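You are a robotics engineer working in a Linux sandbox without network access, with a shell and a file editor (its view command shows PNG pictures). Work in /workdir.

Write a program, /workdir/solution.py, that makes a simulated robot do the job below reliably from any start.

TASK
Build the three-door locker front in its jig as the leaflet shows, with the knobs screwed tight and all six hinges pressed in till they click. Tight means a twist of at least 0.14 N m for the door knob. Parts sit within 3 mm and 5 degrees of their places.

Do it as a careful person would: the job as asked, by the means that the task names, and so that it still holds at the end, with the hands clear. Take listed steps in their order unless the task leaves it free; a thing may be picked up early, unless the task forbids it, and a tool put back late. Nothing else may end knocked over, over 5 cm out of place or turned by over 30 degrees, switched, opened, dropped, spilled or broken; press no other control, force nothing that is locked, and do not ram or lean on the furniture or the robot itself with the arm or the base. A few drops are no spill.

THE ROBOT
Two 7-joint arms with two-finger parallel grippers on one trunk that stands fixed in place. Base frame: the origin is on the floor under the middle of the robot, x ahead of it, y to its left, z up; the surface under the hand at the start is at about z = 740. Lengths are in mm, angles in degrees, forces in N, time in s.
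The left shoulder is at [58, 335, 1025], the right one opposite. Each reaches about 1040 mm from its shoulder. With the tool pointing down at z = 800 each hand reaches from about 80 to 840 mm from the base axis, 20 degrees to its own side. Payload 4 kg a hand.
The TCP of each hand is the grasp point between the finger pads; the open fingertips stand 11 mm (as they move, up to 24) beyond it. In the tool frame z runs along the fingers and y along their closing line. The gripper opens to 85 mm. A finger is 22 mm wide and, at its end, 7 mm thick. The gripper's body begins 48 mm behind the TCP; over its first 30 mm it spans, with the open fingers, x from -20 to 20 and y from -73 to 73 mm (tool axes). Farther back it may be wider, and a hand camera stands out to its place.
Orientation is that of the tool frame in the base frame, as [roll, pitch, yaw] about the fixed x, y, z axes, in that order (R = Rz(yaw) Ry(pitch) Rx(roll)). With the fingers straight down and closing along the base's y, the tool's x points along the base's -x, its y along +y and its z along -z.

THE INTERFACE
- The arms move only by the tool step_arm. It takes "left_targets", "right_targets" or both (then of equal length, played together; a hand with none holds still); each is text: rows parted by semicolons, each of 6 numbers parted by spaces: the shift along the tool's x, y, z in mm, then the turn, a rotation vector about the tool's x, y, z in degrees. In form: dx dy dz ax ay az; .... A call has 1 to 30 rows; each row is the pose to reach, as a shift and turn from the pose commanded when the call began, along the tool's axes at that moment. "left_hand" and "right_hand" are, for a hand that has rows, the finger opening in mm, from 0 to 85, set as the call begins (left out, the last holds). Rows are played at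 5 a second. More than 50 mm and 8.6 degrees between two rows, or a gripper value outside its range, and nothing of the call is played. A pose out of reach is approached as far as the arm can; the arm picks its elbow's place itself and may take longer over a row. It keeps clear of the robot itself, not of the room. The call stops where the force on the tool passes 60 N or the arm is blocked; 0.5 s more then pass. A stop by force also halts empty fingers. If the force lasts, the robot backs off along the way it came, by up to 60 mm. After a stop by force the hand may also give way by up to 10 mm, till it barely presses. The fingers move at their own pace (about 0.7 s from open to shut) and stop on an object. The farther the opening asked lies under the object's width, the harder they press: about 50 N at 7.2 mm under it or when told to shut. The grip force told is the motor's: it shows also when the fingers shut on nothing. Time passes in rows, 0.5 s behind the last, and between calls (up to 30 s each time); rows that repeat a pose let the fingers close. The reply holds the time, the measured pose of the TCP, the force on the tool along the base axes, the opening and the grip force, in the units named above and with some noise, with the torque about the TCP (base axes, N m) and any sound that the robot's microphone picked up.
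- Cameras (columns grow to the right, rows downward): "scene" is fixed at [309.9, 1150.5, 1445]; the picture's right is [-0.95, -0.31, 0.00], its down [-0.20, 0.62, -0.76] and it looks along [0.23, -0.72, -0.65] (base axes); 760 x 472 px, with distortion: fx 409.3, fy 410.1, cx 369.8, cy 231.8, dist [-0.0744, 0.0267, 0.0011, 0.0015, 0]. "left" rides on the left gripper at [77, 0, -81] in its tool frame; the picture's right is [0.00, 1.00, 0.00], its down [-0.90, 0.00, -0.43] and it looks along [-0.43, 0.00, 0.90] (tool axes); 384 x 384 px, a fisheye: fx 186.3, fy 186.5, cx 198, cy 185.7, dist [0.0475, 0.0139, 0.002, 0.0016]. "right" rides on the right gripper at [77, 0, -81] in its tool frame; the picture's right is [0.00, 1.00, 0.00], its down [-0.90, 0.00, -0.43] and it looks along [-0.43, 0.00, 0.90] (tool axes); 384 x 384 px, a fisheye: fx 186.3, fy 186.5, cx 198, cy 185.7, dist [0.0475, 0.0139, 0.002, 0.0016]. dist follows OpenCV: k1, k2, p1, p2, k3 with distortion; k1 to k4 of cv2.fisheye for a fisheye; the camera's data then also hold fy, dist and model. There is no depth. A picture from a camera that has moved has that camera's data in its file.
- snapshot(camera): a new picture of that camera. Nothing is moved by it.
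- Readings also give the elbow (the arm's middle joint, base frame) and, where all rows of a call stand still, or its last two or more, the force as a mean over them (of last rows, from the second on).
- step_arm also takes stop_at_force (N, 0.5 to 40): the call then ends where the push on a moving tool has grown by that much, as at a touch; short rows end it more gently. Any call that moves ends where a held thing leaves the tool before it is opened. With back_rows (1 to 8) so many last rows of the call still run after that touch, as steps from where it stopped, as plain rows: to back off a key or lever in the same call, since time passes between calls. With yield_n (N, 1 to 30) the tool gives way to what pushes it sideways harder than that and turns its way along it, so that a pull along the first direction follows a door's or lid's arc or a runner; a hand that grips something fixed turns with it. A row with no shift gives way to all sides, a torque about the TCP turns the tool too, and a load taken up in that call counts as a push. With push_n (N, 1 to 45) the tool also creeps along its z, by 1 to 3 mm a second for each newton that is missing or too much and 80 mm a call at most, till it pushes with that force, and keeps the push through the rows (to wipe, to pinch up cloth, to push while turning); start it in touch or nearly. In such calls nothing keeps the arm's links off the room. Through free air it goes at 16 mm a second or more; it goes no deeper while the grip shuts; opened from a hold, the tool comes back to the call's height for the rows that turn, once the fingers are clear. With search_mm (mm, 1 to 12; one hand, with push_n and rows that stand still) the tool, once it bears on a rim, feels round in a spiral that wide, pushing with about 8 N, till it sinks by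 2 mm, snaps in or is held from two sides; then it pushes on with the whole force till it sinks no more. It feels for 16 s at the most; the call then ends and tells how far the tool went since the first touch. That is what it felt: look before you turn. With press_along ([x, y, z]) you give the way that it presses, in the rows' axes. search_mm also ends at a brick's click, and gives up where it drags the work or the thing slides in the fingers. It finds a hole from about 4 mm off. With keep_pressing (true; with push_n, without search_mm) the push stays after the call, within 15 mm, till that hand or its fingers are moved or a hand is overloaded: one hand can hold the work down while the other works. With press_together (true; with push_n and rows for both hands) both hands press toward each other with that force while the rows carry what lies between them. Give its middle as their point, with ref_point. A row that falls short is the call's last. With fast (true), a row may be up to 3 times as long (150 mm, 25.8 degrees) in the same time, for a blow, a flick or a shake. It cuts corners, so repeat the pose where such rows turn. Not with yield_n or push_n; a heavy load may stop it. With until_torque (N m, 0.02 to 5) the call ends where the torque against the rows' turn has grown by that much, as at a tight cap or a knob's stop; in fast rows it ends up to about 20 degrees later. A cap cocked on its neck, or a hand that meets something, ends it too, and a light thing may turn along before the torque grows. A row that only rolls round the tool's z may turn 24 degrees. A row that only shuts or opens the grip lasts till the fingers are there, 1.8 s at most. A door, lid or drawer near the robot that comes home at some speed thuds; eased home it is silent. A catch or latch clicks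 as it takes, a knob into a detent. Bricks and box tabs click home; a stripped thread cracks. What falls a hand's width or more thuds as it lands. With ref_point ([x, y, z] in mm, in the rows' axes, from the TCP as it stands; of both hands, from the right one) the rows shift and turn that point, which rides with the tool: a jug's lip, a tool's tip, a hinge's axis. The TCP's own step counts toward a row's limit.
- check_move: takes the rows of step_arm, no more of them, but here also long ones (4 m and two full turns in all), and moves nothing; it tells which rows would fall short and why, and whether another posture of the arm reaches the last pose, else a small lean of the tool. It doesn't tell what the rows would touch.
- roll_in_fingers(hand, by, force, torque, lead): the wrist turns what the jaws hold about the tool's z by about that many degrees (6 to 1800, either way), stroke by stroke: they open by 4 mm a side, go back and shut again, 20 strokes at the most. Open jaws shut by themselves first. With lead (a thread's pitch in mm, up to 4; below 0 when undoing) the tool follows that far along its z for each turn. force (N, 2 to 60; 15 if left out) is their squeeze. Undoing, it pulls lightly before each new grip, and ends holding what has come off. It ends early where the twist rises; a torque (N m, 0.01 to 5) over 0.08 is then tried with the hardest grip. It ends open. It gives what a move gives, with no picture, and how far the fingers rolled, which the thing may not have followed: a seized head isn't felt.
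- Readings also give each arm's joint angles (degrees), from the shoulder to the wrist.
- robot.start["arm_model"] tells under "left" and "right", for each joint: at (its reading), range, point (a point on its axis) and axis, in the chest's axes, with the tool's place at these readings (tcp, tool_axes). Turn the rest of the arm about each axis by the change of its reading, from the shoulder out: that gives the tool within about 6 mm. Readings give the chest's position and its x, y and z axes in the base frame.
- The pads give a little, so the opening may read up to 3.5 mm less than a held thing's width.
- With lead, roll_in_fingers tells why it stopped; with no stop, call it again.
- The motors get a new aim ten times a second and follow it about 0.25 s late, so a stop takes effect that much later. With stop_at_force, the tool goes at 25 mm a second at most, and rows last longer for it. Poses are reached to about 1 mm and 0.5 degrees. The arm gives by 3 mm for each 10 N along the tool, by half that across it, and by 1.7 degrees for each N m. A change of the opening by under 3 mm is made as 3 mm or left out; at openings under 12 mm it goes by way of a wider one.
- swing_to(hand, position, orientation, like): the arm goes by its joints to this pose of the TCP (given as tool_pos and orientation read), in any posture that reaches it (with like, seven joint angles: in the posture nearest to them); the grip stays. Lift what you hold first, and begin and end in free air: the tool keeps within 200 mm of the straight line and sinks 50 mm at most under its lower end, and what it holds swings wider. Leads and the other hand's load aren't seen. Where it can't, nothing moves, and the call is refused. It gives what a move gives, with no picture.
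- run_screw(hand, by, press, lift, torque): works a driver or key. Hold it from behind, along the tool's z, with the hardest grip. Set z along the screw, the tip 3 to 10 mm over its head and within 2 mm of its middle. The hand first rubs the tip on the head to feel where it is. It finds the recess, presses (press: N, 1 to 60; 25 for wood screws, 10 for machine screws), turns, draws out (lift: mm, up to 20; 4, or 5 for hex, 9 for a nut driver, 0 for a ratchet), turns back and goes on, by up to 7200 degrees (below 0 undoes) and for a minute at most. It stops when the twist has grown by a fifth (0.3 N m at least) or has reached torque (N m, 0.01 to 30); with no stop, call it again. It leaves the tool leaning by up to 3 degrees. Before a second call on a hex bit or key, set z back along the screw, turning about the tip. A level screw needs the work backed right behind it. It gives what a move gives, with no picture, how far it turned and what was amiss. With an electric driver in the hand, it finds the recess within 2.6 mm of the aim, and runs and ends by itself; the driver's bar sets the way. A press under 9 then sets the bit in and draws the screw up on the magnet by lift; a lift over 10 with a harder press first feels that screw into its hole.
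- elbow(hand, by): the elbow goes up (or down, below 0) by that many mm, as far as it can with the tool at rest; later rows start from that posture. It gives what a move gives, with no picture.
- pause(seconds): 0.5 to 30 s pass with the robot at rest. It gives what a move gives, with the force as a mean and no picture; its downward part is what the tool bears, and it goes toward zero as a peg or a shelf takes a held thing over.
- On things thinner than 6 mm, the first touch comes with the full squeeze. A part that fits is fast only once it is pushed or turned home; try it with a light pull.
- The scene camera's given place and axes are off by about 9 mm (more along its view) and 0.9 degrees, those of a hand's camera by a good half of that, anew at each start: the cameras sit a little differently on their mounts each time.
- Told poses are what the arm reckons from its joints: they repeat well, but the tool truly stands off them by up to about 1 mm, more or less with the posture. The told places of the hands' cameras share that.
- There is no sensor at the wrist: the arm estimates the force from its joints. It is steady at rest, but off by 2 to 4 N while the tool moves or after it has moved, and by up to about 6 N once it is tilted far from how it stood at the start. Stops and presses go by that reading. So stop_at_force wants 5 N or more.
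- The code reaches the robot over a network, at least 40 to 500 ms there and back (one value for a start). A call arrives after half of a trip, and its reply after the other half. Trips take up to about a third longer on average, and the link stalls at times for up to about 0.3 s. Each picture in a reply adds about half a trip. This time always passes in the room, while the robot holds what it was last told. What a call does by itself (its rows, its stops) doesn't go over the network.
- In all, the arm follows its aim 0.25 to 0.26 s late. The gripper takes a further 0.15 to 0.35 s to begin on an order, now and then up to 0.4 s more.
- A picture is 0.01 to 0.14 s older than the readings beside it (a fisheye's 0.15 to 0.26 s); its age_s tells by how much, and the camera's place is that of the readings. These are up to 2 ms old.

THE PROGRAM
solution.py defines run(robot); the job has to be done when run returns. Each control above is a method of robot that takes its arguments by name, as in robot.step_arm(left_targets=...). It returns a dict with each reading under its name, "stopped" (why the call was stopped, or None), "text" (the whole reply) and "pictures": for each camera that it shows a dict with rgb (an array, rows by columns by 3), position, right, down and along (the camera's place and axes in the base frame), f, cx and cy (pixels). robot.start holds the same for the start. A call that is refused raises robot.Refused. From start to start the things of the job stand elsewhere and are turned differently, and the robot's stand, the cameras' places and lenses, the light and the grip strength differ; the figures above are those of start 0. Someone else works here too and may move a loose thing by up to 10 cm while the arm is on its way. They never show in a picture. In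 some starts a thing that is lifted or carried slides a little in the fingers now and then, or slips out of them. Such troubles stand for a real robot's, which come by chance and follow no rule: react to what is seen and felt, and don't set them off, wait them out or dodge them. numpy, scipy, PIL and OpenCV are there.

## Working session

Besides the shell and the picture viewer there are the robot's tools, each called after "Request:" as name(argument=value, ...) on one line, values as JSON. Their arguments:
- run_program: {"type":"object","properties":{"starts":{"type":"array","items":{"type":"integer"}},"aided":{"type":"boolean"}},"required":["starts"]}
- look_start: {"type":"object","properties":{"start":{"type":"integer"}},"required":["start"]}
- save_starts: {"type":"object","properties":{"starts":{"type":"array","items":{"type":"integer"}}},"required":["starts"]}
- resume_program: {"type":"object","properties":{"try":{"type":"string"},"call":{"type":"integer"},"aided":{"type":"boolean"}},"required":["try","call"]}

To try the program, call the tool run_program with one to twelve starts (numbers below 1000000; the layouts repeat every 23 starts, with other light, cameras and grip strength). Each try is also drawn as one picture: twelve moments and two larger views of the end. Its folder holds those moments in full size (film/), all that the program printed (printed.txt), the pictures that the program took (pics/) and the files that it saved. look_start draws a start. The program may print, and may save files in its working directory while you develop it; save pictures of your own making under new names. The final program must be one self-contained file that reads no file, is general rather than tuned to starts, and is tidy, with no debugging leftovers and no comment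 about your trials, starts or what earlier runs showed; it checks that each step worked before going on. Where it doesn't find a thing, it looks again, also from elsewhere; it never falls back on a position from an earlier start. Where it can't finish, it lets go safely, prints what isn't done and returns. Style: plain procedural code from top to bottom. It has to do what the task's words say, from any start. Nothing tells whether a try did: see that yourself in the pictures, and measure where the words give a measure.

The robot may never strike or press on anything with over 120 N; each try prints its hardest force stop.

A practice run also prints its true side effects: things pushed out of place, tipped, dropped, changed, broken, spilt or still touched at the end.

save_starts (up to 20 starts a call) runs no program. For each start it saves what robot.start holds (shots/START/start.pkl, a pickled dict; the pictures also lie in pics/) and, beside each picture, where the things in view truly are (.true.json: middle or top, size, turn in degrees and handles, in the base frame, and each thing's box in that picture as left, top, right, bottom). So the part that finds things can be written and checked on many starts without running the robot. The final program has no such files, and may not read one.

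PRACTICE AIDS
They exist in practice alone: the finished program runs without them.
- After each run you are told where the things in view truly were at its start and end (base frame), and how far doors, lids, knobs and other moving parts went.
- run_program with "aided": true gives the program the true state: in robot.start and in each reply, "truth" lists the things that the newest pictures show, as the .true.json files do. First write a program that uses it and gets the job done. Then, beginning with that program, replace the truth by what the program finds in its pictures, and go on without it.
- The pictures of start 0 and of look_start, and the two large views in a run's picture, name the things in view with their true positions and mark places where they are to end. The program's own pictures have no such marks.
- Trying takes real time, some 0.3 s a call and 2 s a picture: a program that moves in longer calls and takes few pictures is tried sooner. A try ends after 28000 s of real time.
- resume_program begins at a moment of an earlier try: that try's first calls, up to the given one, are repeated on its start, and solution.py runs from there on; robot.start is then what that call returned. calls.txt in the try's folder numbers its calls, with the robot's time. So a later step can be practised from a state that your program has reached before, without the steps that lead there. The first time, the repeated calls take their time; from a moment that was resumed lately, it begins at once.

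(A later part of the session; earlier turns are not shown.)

Request:
run_program(starts=[230,231,232,233,234,235,236,237,238,239,240,241])

```text
start 230: the program ran to its end; ended at 1814 s after 517 calls; force stops 0; side effects: none; picture: runs/026_start230/film.png
truly, at the start (base frame, mm): plain rail middle [321.0, 297.0, 749.0], turned -90.0 degrees; drilled rail middle [397.0, 233.0, 749.0], turned -90.0 degrees; stile middle [732.0, 708.0, 749.0], turned -174.0 degrees; stile middle [711.0, 467.0, 749.0], turned 10.0 degrees; stile middle [720.0, 167.0, 749.0], turned -18.0 degrees; stile middle [886.0, -21.0, 749.0], turned 89.0 degrees; locker door middle [380.0, 738.0, 777.0], turned -88.0 degrees; locker door middle [570.0, 738.0, 777.0], turned -93.0 degrees; locker door middle [540.0, -218.0, 777.0], turned -88.0 degrees; door knob middle [766.0, -161.0, 753.0], turned -52.0 degrees; door knob middle [762.0, -98.0, 753.0], turned -121.0 degrees; door knob middle [662.0, -323.0, 753.0], turned -86.0 degrees; knock-in hinge middle [325.0, -156.0, 755.0], turned -90.0 degrees; knock-in hinge middle [325.0, -218.0, 755.0], turned -90.0 degrees; knock-in hinge middle [325.0, -280.0, 755.0], turned -90.0 degrees; knock-in hinge middle [399.0, -156.0, 755.0], turned -90.0 degrees
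truly, at the end (base frame, mm): plain rail middle [457.0, 260.0, 758.0], turned -90.0 degrees; drilled rail middle [643.0, 260.0, 758.0], turned -90.0 degrees; stile middle [549.0, -34.0, 758.0], turned 90.0 degrees; stile middle [550.0, 555.0, 758.0], turned 90.0 degrees; stile middle [550.0, 359.0, 758.0], turned -90.0 degrees; stile middle [549.0, 162.0, 758.0], turned 90.0 degrees; locker door middle [550.0, 261.0, 763.0], turned -90.0 degrees; locker door middle [551.0, 456.0, 763.0], turned -90.0 degrees; locker door middle [550.0, 65.0, 763.0], turned -90.0 degrees; door knob middle [505.0, 456.0, 780.0], turned -51.0 degrees; door knob middle [504.0, 261.0, 780.0], turned -120.0 degrees; knock-in hinge middle [625.0, 408.0, 768.0], turned -90.0 degrees; knock-in hinge middle [625.0, 504.0, 768.0], turned -91.0 degrees; knock-in hinge middle [625.0, 308.0, 768.0], turned -90.0 degrees; knock-in hinge middle [625.0, 212.0, 768.0], turned -90.0 degrees
The locker front is built.

start 231: the program ran to its end; ended at 1769 s after 519 calls; force stops 0; side effects: none; picture: runs/026_start231/film.png
truly, at the start (base frame, mm): plain rail middle [264.0, 342.0, 749.0], turned -90.0 degrees; drilled rail middle [326.0, 288.0, 749.0], turned -89.0 degrees; stile middle [715.0, 807.0, 749.0], turned 129.0 degrees; stile middle [653.0, 456.0, 749.0], turned -3.0 degrees; stile middle [666.0, 129.0, 749.0], turned -6.0 degrees; stile middle [766.0, -146.0, 749.0], turned -5.0 degrees; locker door middle [330.0, 788.0, 777.0], turned -88.0 degrees; locker door middle [520.0, 788.0, 777.0], turned -93.0 degrees; locker door middle [490.0, -168.0, 777.0], turned -88.0 degrees; door knob middle [687.0, -128.0, 753.0], turned -57.0 degrees; door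 knob middle [607.0, -154.0, 753.0], turned -78.0 degrees; door knob middle [661.0, -233.0, 753.0], turned -122.0 degrees; knock-in hinge middle [275.0, -106.0, 755.0], turned -90.0 degrees; knock-in hinge middle [275.0, -168.0, 755.0], turned -90.0 degrees; knock-in hinge middle [275.0, -230.0, 755.0], turned -90.0 degrees; knock-in hinge middle [349.0, -106.0, 755.0], turned -90.0 degrees
truly, at the end (base frame, mm): plain rail middle [406.0, 310.0, 758.0], turned -90.0 degrees; drilled rail middle [593.0, 310.0, 758.0], turned -90.0 degrees; stile middle [499.0, 604.0, 758.0], turned 90.0 degrees; stile middle [500.0, 408.0, 758.0], turned -90.0 degrees; stile middle [499.0, 212.0, 758.0], turned -90.0 degrees; stile middle [500.0, 16.0, 758.0], turned -90.0 degrees; locker door middle [500.0, 310.0, 763.0], turned -90.0 degrees; locker door middle [500.0, 506.0, 763.0], turned -90.0 degrees; locker door middle [500.0, 114.0, 763.0], turned -90.0 degrees; door knob middle [454.0, 506.0, 780.0], turned -56.0 degrees; door knob middle [454.0, 114.0, 780.0], turned -78.0 degrees; door knob middle [454.0, 310.0, 780.0], turned -121.0 degrees; knock-in hinge middle [575.0, 358.0, 768.0], turned -91.0 degrees; knock-in hinge middle [575.0, 458.0, 768.0], turned -88.0 degrees; knock-in hinge middle [575.0, 554.0, 768.0], turned -89.0 degrees; knock-in hinge middle [575.0, 262.0, 768.0], turned -91.0 degrees
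The locker front is built.

start 232: the program ran to its end; ended at 702 s after 325 calls; force stops 0; side effects: none; picture: runs/026_start232/film.png
truly, at the start (base frame, mm): plain rail middle [366.0, 325.0, 749.0], turned -90.0 degrees; drilled rail middle [436.0, 332.0, 749.0], turned -88.0 degrees; stile middle [889.0, 758.0, 749.0], turned -13.0 degrees; stile middle [764.0, 469.0, 749.0], turned 4.0 degrees; stile middle [753.0, 195.0, 749.0], turned 4.0 degrees; stile middle [815.0, -112.0, 749.0], turned -174.0 degrees; locker door middle [430.0, 788.0, 777.0], turned -88.0 degrees; locker door middle [620.0, 788.0, 777.0], turned -93.0 degrees; locker door middle [590.0, -168.0, 777.0], turned -88.0 degrees; door knob middle [746.0, -81.0, 753.0], turned -105.0 degrees; door knob middle [723.0, -167.0, 753.0], turned -94.0 degrees; door knob middle [718.0, -273.0, 753.0], turned -101.0 degrees; knock-in hinge middle [375.0, -106.0, 755.0], turned -90.0 degrees; knock-in hinge middle [375.0, -168.0, 755.0], turned -90.0 degrees; knock-in hinge middle [375.0, -230.0, 755.0], turned -90.0 degrees; knock-in hinge middle [449.0, -106.0, 755.0], turned -90.0 degrees
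truly, at the end (base frame, mm): plain rail middle [506.0, 310.0, 758.0], turned -90.0 degrees; drilled rail middle [693.0, 311.0, 758.0], turned -90.0 degrees; stile middle [794.0, 764.0, 749.0], turned 28.0 degrees; stile middle [599.0, 409.0, 758.0], turned 90.0 degrees; stile middle [599.0, 213.0, 758.0], turned 90.0 degrees; stile middle [600.0, 16.0, 758.0], turned -90.0 degrees; locker door middle [430.0, 788.0, 777.0], turned -88.0 degrees; locker door middle [620.0, 788.0, 777.0], turned -93.0 degrees; locker door middle [590.0, -168.0, 777.0], turned -88.0 degrees; door knob middle [746.0, -81.0, 753.0], turned -105.0 degrees; door knob middle [723.0, -167.0, 753.0], turned -94.0 degrees; door knob middle [718.0, -273.0, 753.0], turned -101.0 degrees; knock-in hinge middle [375.0, -106.0, 755.0], turned -90.0 degrees; knock-in hinge middle [375.0, -168.0, 755.0], turned -90.0 degrees; knock-in hinge middle [375.0, -230.0, 755.0], turned -90.0 degrees; knock-in hinge middle [449.0, -106.0, 755.0], turned -90.0 degrees
Setback: no stile is within reach of a grip.
Setback: no stile is within reach of a grip.
Setback: no stile is within reach of a grip.
Setback: no stile is within reach of a grip.
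Setback: no stile is within reach of a grip.
Setback: no stile is within reach of a grip.
Setback: no stile is within reach of a grip.
Setback: no stile is within reach of a grip.
Setback: no stile is within reach of a grip.
Setback: no stile is within reach of a grip.
Setback: no stile is within reach of a grip.
Setback: no stile is within reach of a grip.
Setback: no stile is within reach of a grip.
Setback: no stile is within reach of a grip.
Setback: no stile is within reach of a grip.
Setback: no stile is within reach of a grip.
Setback: no stile is within reach of a grip.
Setback: no stile is within reach of a grip.
Setback: no stile is within reach of a grip.
Stopped: 1 of the 4 stiles could not be fitted. Not done: stiles, doors, knobs, hinges.

start 233: the program ran to its end; ended at 2029 s after 625 calls; force stops 0; side effects: none; picture: runs/026_start233/film.png
truly, at the start (base frame, mm): plain rail middle [300.0, 289.0, 749.0], turned -92.0 degrees; drilled rail middle [376.0, 223.0, 749.0], turned 92.0 degrees; stile middle [806.0, 653.0, 749.0], turned -35.0 degrees; stile middle [716.0, 390.0, 749.0], turned 3.0 degrees; stile middle [706.0, 149.0, 749.0], turned 3.0 degrees; stile middle [817.0, -200.0, 749.0], turned -10.0 degrees; locker door middle [380.0, 738.0, 777.0], turned -88.0 degrees; locker door middle [570.0, 738.0, 777.0], turned -93.0 degrees; locker door middle [540.0, -218.0, 777.0], turned -88.0 degrees; door knob middle [704.0, -50.0, 753.0], turned -106.0 degrees; door knob middle [681.0, -223.0, 753.0], turned -163.0 degrees; door knob middle [713.0, -152.0, 753.0], turned -94.0 degrees; knock-in hinge middle [325.0, -156.0, 755.0], turned -90.0 degrees; knock-in hinge middle [325.0, -218.0, 755.0], turned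 -90.0 degrees; knock-in hinge middle [325.0, -280.0, 755.0], turned -90.0 degrees; knock-in hinge middle [399.0, -156.0, 755.0], turned -90.0 degrees
truly, at the end (base frame, mm): plain rail middle [457.0, 261.0, 758.0], turned -90.0 degrees; drilled rail middle [643.0, 260.0, 758.0], turned -90.0 degrees; stile middle [549.0, 554.0, 758.0], turned -90.0 degrees; stile middle [549.0, 358.0, 758.0], turned 90.0 degrees; stile middle [549.0, -34.0, 758.0], turned -90.0 degrees; stile middle [549.0, 162.0, 758.0], turned -90.0 degrees; locker door middle [550.0, 260.0, 763.0], turned -90.0 degrees; locker door middle [550.0, 456.0, 763.0], turned -90.0 degrees; locker door middle [550.0, 64.0, 763.0], turned -90.0 degrees; door knob middle [504.0, 260.0, 780.0], turned -106.0 degrees; door knob middle [504.0, 64.0, 780.0], turned -162.0 degrees; door knob middle [504.0, 456.0, 780.0], turned 8.0 degrees; knock-in hinge middle [625.0, 308.0, 768.0], turned -91.0 degrees; knock-in hinge middle [625.0, 504.0, 768.0], turned -89.0 degrees; knock-in hinge middle [625.0, 408.0, 768.0], turned -90.0 degrees; knock-in hinge middle [625.0, 212.0, 768.0], turned -90.0 degrees
Setback: the left hand did not get where it was sent (stopped in row 5 (left hand): the held thing left the tool; the commanded pose is now the measured one).
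Setback: a knob did not come up with the fingers.
The locker front is built.

start 234: the program did not end by itself; ended at 446 s after 280 calls; force stops 0; side effects: none; picture: runs/026_start234/film.png
truly, at the start (base frame, mm): plain rail middle [343.0, 185.0, 749.0], turned -91.0 degrees; drilled rail middle [427.0, 146.0, 749.0], turned -87.0 degrees; stile middle [904.0, 558.0, 749.0], turned -65.0 degrees; stile middle [764.0, 330.0, 749.0], turned 12.0 degrees; stile middle [762.0, -21.0, 749.0], turned 0.0 degrees; stile middle [916.0, -260.0, 749.0], turned -123.0 degrees; locker door middle [430.0, 638.0, 777.0], turned -88.0 degrees; locker door middle [620.0, 638.0, 777.0], turned -93.0 degrees; locker door middle [590.0, -318.0, 777.0], turned -88.0 degrees; door knob middle [758.0, -177.0, 753.0], turned -100.0 degrees; door knob middle [726.0, -261.0, 753.0], turned 96.0 degrees; door knob middle [768.0, -325.0, 753.0], turned 6.0 degrees; knock-in hinge middle [375.0, -256.0, 755.0], turned -90.0 degrees; knock-in hinge middle [375.0, -318.0, 755.0], turned -90.0 degrees; knock-in hinge middle [375.0, -380.0, 755.0], turned -90.0 degrees; knock-in hinge middle [449.0, -256.0, 755.0], turned -90.0 degrees
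truly, at the end (base frame, mm): plain rail middle [507.0, 161.0, 758.0], turned -90.0 degrees; drilled rail middle [693.0, 160.0, 758.0], turned -90.0 degrees; stile middle [904.0, 558.0, 749.0], turned -65.0 degrees; stile middle [599.0, 455.0, 758.0], turned 90.0 degrees; stile middle [762.0, -21.0, 749.0], turned 0.0 degrees; stile middle [916.0, -260.0, 749.0], turned -123.0 degrees; locker door middle [430.0, 638.0, 777.0], turned -88.0 degrees; locker door middle [620.0, 638.0, 777.0], turned -93.0 degrees; locker door middle [590.0, -318.0, 777.0], turned -88.0 degrees; door knob middle [758.0, -177.0, 753.0], turned -100.0 degrees; door knob middle [726.0, -261.0, 753.0], turned 96.0 degrees; door knob middle [768.0, -325.0, 753.0], turned 6.0 degrees; knock-in hinge middle [375.0, -256.0, 755.0], turned -90.0 degrees; knock-in hinge middle [375.0, -318.0, 755.0], turned -90.0 degrees; knock-in hinge middle [375.0, -380.0, 755.0], turned -90.0 degrees; knock-in hinge middle [449.0, -256.0, 755.0], turned -90.0 degrees
Setback: a stile did not come up with the fingers.
Setback: the place for a part is not to be seen.
Setback: the place for a part is not to be seen.
Setback: the place for a part is not to be seen.
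Setback: the place for a part is not to be seen.
Setback: the place for a part is not to be seen.
Setback: the place for a part is not to be seen.
Setback: the place for a part is not to be seen.
Setback: the place for a part is not to be seen.
Setback: the place for a part is not to be seen.
Setback: the place for a part is not to be seen.
Setback: the place for a part is not to be seen.
Setback: the place for a part is not to be seen.
Setback: the place for a part is not to be seen.
Setback: the place for a part is not to be seen.

start 235: the program ran to its end; ended at 1699 s after 537 calls; force stops 0; side effects: none; picture: runs/026_start235/film.png
truly, at the start (base frame, mm): plain rail middle [256.0, 182.0, 749.0], turned -90.0 degrees; drilled rail middle [324.0, 229.0, 749.0], turned -91.0 degrees; stile middle [757.0, 574.0, 749.0], turned -140.0 degrees; stile middle [674.0, 334.0, 749.0], turned -2.0 degrees; stile middle [678.0, 82.0, 749.0], turned 2.0 degrees; stile middle [741.0, -144.0, 749.0], turned -85.0 degrees; locker door middle [330.0, 688.0, 777.0], turned -88.0 degrees; locker door middle [520.0, 688.0, 777.0], turned -93.0 degrees; locker door middle [490.0, -268.0, 777.0], turned -88.0 degrees; door knob middle [695.0, -222.0, 753.0], turned -75.0 degrees; door knob middle [611.0, -219.0, 753.0], turned -78.0 degrees; door knob middle [631.0, -358.0, 753.0], turned -109.0 degrees; knock-in hinge middle [275.0, -206.0, 755.0], turned -90.0 degrees; knock-in hinge middle [275.0, -268.0, 755.0], turned -90.0 degrees; knock-in hinge middle [275.0, -330.0, 755.0], turned -90.0 degrees; knock-in hinge middle [349.0, -206.0, 755.0], turned -90.0 degrees
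truly, at the end (base frame, mm): plain rail middle [407.0, 211.0, 758.0], turned -90.0 degrees; drilled rail middle [593.0, 210.0, 758.0], turned -90.0 degrees; stile middle [499.0, 505.0, 758.0], turned -90.0 degrees; stile middle [500.0, 308.0, 758.0], turned -90.0 degrees; stile middle [499.0, 112.0, 758.0], turned 90.0 degrees; stile middle [499.0, -84.0, 758.0], turned -90.0 degrees; locker door middle [500.0, 210.0, 763.0], turned -90.0 degrees; locker door middle [500.0, 406.0, 763.0], turned -90.0 degrees; locker door middle [501.0, 14.0, 763.0], turned -90.0 degrees; door knob middle [454.0, 406.0, 780.0], turned -73.0 degrees; door knob middle [454.0, 210.0, 780.0], turned -84.0 degrees; door knob middle [455.0, 14.0, 780.0], turned -108.0 degrees; knock-in hinge middle [575.0, 454.0, 768.0], turned -89.0 degrees; knock-in hinge middle [575.0, 358.0, 768.0], turned -91.0 degrees; knock-in hinge middle [575.0, 258.0, 768.0], turned -89.0 degrees; knock-in hinge middle [575.0, 162.0, 768.0], turned -91.0 degrees
Setback: the fingers missed a knob.
The locker front is built.

start 236: the simulator could not run this start; take another

start 237: the program ran to its end; ended at 1860 s after 578 calls; force stops 0; side effects: none; picture: runs/026_start237/film.png
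truly, at the start (base frame, mm): plain rail middle [358.0, 260.0, 749.0], turned -90.0 degrees; drilled rail middle [438.0, 273.0, 749.0], turned 92.0 degrees; stile middle [816.0, 641.0, 749.0], turned 21.0 degrees; stile middle [753.0, 399.0, 749.0], turned -179.0 degrees; stile middle [747.0, 60.0, 749.0], turned 0.0 degrees; stile middle [838.0, -189.0, 749.0], turned 35.0 degrees; locker door middle [430.0, 738.0, 777.0], turned -88.0 degrees; locker door middle [620.0, 738.0, 777.0], turned -93.0 degrees; locker door middle [590.0, -218.0, 777.0], turned -88.0 degrees; door knob middle [707.0, -148.0, 753.0], turned -89.0 degrees; door knob middle [719.0, -213.0, 753.0], turned -92.0 degrees; door knob middle [710.0, -310.0, 753.0], turned -66.0 degrees; knock-in hinge middle [375.0, -156.0, 755.0], turned -90.0 degrees; knock-in hinge middle [375.0, -218.0, 755.0], turned -90.0 degrees; knock-in hinge middle [375.0, -280.0, 755.0], turned -90.0 degrees; knock-in hinge middle [449.0, -156.0, 755.0], turned -90.0 degrees
truly, at the end (base frame, mm): plain rail middle [506.0, 260.0, 758.0], turned -90.0 degrees; drilled rail middle [693.0, 261.0, 758.0], turned -90.0 degrees; stile middle [599.0, 555.0, 758.0], turned -90.0 degrees; stile middle [600.0, 358.0, 758.0], turned 90.0 degrees; stile middle [600.0, 162.0, 758.0], turned -90.0 degrees; stile middle [600.0, -34.0, 758.0], turned 90.0 degrees; locker door middle [600.0, 261.0, 763.0], turned -90.0 degrees; locker door middle [601.0, 457.0, 763.0], turned -90.0 degrees; locker door middle [600.0, 65.0, 763.0], turned -90.0 degrees; door knob middle [555.0, 457.0, 780.0], turned -89.0 degrees; door knob middle [554.0, 261.0, 780.0], turned -92.0 degrees; door knob middle [554.0, 65.0, 780.0], turned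 -65.0 degrees; knock-in hinge middle [675.0, 309.0, 768.0], turned -90.0 degrees; knock-in hinge middle [675.0, 409.0, 768.0], turned -90.0 degrees; knock-in hinge middle [675.0, 505.0, 768.0], turned -90.0 degrees; knock-in hinge middle [675.0, 213.0, 768.0], turned -90.0 degrees
The locker front is built.

start 238: the program ran to its end; ended at 1713 s after 573 calls; force stops 0; side effects: none; picture: runs/026_start238/film.png
truly, at the start (base frame, mm): plain rail middle [302.0, 331.0, 749.0], turned 87.0 degrees; drilled rail middle [398.0, 309.0, 749.0], turned -90.0 degrees; stile middle [792.0, 739.0, 749.0], turned 19.0 degrees; stile middle [705.0, 454.0, 749.0], turned 6.0 degrees; stile middle [726.0, 210.0, 749.0], turned -3.0 degrees; stile middle [773.0, -134.0, 749.0], turned 29.0 degrees; locker door middle [380.0, 788.0, 777.0], turned -88.0 degrees; locker door middle [570.0, 788.0, 777.0], turned -93.0 degrees; locker door middle [540.0, -168.0, 777.0], turned -88.0 degrees; door knob middle [660.0, -85.0, 753.0], turned 72.0 degrees; door knob middle [656.0, -157.0, 753.0], turned -144.0 degrees; door knob middle [669.0, -274.0, 753.0], turned -113.0 degrees; knock-in hinge middle [325.0, -106.0, 755.0], turned -90.0 degrees; knock-in hinge middle [325.0, -168.0, 755.0], turned -90.0 degrees; knock-in hinge middle [325.0, -230.0, 755.0], turned -90.0 degrees; knock-in hinge middle [399.0, -106.0, 755.0], turned -90.0 degrees
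truly, at the end (base frame, mm): plain rail middle [456.0, 311.0, 758.0], turned 90.0 degrees; drilled rail middle [643.0, 310.0, 758.0], turned -90.0 degrees; stile middle [549.0, 605.0, 758.0], turned 90.0 degrees; stile middle [549.0, 408.0, 758.0], turned 90.0 degrees; stile middle [550.0, 212.0, 758.0], turned 90.0 degrees; stile middle [549.0, 16.0, 758.0], turned 90.0 degrees; locker door middle [550.0, 311.0, 763.0], turned -90.0 degrees; locker door middle [550.0, 506.0, 763.0], turned -90.0 degrees; locker door middle [550.0, 115.0, 763.0], turned -90.0 degrees; door knob middle [504.0, 115.0, 780.0], turned 72.0 degrees; door knob middle [504.0, 506.0, 780.0], turned -143.0 degrees; door knob middle [504.0, 311.0, 780.0], turned -113.0 degrees; knock-in hinge middle [625.0, 458.0, 768.0], turned -90.0 degrees; knock-in hinge middle [625.0, 358.0, 768.0], turned -91.0 degrees; knock-in hinge middle [625.0, 554.0, 768.0], turned -89.0 degrees; knock-in hinge middle [625.0, 66.0, 768.0], turned -90.0 degrees
Setback: a door is not where it was.
Setback: the right hand did not get where it was sent (stopped in row 11 (right hand): the held thing left the tool; the commanded pose is now the measured one).
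The locker front is built.

start 239: the program ran to its end; ended at 1763 s after 517 calls; force stops 0; side effects: none; picture: runs/026_start239/film.png
truly, at the start (base frame, mm): plain rail middle [242.0, 256.0, 749.0], turned -89.0 degrees; drilled rail middle [332.0, 234.0, 749.0], turned -91.0 degrees; stile middle [756.0, 618.0, 749.0], turned -52.0 degrees; stile middle [668.0, 408.0, 749.0], turned -164.0 degrees; stile middle [665.0, 89.0, 749.0], turned 13.0 degrees; stile middle [791.0, -144.0, 749.0], turned 65.0 degrees; locker door middle [330.0, 738.0, 777.0], turned -88.0 degrees; locker door middle [520.0, 738.0, 777.0], turned -93.0 degrees; locker door middle [490.0, -218.0, 777.0], turned -88.0 degrees; door knob middle [628.0, -152.0, 753.0], turned -74.0 degrees; door knob middle [669.0, -246.0, 753.0], turned -115.0 degrees; door knob middle [601.0, -314.0, 753.0], turned -95.0 degrees; knock-in hinge middle [275.0, -156.0, 755.0], turned -90.0 degrees; knock-in hinge middle [275.0, -218.0, 755.0], turned -90.0 degrees; knock-in hinge middle [275.0, -280.0, 755.0], turned -90.0 degrees; knock-in hinge middle [349.0, -156.0, 755.0], turned -90.0 degrees
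truly, at the end (base frame, mm): plain rail middle [407.0, 260.0, 758.0], turned -90.0 degrees; drilled rail middle [593.0, 260.0, 758.0], turned -90.0 degrees; stile middle [499.0, 555.0, 758.0], turned -90.0 degrees; stile middle [501.0, 358.0, 758.0], turned -90.0 degrees; stile middle [499.0, 162.0, 758.0], turned 90.0 degrees; stile middle [500.0, -34.0, 758.0], turned 90.0 degrees; locker door middle [500.0, 260.0, 763.0], turned -90.0 degrees; locker door middle [501.0, 456.0, 763.0], turned -90.0 degrees; locker door middle [500.0, 64.0, 763.0], turned -90.0 degrees; door knob middle [454.0, 260.0, 780.0], turned -73.0 degrees; door knob middle [455.0, 456.0, 780.0], turned -112.0 degrees; knock-in hinge middle [575.0, 408.0, 768.0], turned -89.0 degrees; knock-in hinge middle [575.0, 504.0, 768.0], turned -90.0 degrees; knock-in hinge middle [575.0, 308.0, 768.0], turned -90.0 degrees
The locker front is built.

start 240: the program ran to its end; ended at 1983 s after 556 calls; force stops 0; side effects: none; picture: runs/026_start240/film.png
truly, at the start (base frame, mm): plain rail middle [364.0, 312.0, 749.0], turned -89.0 degrees; drilled rail middle [448.0, 310.0, 749.0], turned -90.0 degrees; stile middle [882.0, 662.0, 749.0], turned -90.0 degrees; stile middle [750.0, 430.0, 749.0], turned 3.0 degrees; stile middle [791.0, 146.0, 749.0], turned 2.0 degrees; stile middle [881.0, -115.0, 749.0], turned -171.0 degrees; locker door middle [430.0, 788.0, 777.0], turned -88.0 degrees; locker door middle [620.0, 788.0, 777.0], turned -93.0 degrees; locker door middle [590.0, -168.0, 777.0], turned -88.0 degrees; door knob middle [597.0, -56.0, 753.0], turned -88.0 degrees; door knob middle [738.0, -61.0, 753.0], turned -71.0 degrees; door knob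 middle [727.0, -158.0, 753.0], turned -102.0 degrees; knock-in hinge middle [375.0, -106.0, 755.0], turned -90.0 degrees; knock-in hinge middle [375.0, -168.0, 755.0], turned -90.0 degrees; knock-in hinge middle [375.0, -230.0, 755.0], turned -90.0 degrees; knock-in hinge middle [449.0, -106.0, 755.0], turned -90.0 degrees
truly, at the end (base frame, mm): plain rail middle [507.0, 310.0, 758.0], turned -90.0 degrees; drilled rail middle [693.0, 310.0, 758.0], turned -90.0 degrees; stile middle [599.0, 16.0, 758.0], turned -90.0 degrees; stile middle [600.0, 604.0, 758.0], turned 90.0 degrees; stile middle [599.0, 212.0, 758.0], turned 90.0 degrees; stile middle [599.0, 408.0, 758.0], turned -90.0 degrees; locker door middle [601.0, 310.0, 763.0], turned -90.0 degrees; locker door middle [601.0, 506.0, 763.0], turned -90.0 degrees; locker door middle [600.0, 114.0, 763.0], turned -90.0 degrees; door knob middle [555.0, 310.0, 780.0], turned -73.0 degrees; door knob middle [555.0, 506.0, 780.0], turned -71.0 degrees; door knob middle [554.0, 114.0, 780.0], turned -101.0 degrees; knock-in hinge middle [675.0, 458.0, 768.0], turned -90.0 degrees; knock-in hinge middle [675.0, 358.0, 768.0], turned -92.0 degrees; knock-in hinge middle [675.0, 554.0, 768.0], turned -91.0 degrees; knock-in hinge middle [675.0, 262.0, 768.0], turned -90.0 degrees
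The locker front is built.

start 241: the program ran to its end; ended at 1834 s after 564 calls; force stops 0; side effects: none; picture: runs/026_start241/film.png
truly, at the start (base frame, mm): plain rail middle [349.0, 297.0, 749.0], turned 93.0 degrees; drilled rail middle [433.0, 232.0, 749.0], turned -92.0 degrees; stile middle [825.0, 661.0, 749.0], turned 171.0 degrees; stile middle [766.0, 374.0, 749.0], turned 11.0 degrees; stile middle [771.0, 120.0, 749.0], turned -5.0 degrees; stile middle [888.0, -154.0, 749.0], turned -35.0 degrees; locker door middle [430.0, 738.0, 777.0], turned -88.0 degrees; locker door middle [744.0, 696.0, 765.0], turned -113.0 degrees; locker door middle [590.0, -218.0, 777.0], turned -88.0 degrees; door knob middle [776.0, -185.0, 753.0], turned -105.0 degrees; door knob middle [722.0, -136.0, 753.0], turned -61.0 degrees; door knob middle [732.0, -270.0, 753.0], turned -79.0 degrees; knock-in hinge middle [375.0, -156.0, 755.0], turned -90.0 degrees; knock-in hinge middle [375.0, -218.0, 755.0], turned -90.0 degrees; knock-in hinge middle [375.0, -280.0, 755.0], turned -90.0 degrees; knock-in hinge middle [449.0, -156.0, 755.0], turned -90.0 degrees
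truly, at the end (base frame, mm): plain rail middle [506.0, 261.0, 758.0], turned 90.0 degrees; drilled rail middle [693.0, 260.0, 758.0], turned -90.0 degrees; stile middle [600.0, 555.0, 758.0], turned 90.0 degrees; stile middle [600.0, 358.0, 758.0], turned 90.0 degrees; stile middle [600.0, -34.0, 758.0], turned -90.0 degrees; stile middle [600.0, 162.0, 758.0], turned -90.0 degrees; locker door middle [600.0, 457.0, 763.0], turned -90.0 degrees; locker door middle [600.0, 261.0, 763.0], turned -90.0 degrees; locker door middle [601.0, 65.0, 763.0], turned -90.0 degrees; door knob middle [554.0, 457.0, 780.0], turned -105.0 degrees; door knob middle [555.0, 65.0, 780.0], turned -61.0 degrees; door knob middle [554.0, 260.0, 780.0], turned -78.0 degrees; knock-in hinge middle [675.0, 308.0, 768.0], turned -91.0 degrees; knock-in hinge middle [675.0, 408.0, 768.0], turned -89.0 degrees; knock-in hinge middle [675.0, 504.0, 768.0], turned -91.0 degrees; knock-in hinge middle [675.0, 212.0, 768.0], turned -90.0 degrees
The locker front is built.
```

```bash
cd /workdir; ls; ls runs 2>/dev/null | tail -20; wc -l src/*.py
```

```text
dev
m.png
m2.png
pics
runs
shots
solution.py
src
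start0
tab.py
023_start20
023_start21
023_start22
023_start30
023_start33
023_start40
024_start21
025_start19
026_start230
026_start231
026_start232
026_start233
026_start234
026_start235
026_start236
026_start237
026_start238
026_start239
026_start240
026_start241
  233 src/10_core.py
  271 src/20_camera.py
   69 src/30_shapes.py
  181 src/40_find.py
   63 src/45_tumbled.py
  313 src/50_plan.py
  214 src/60_handle.py
  128 src/70_survey.py
  250 src/80_build.py
 1722 total
```

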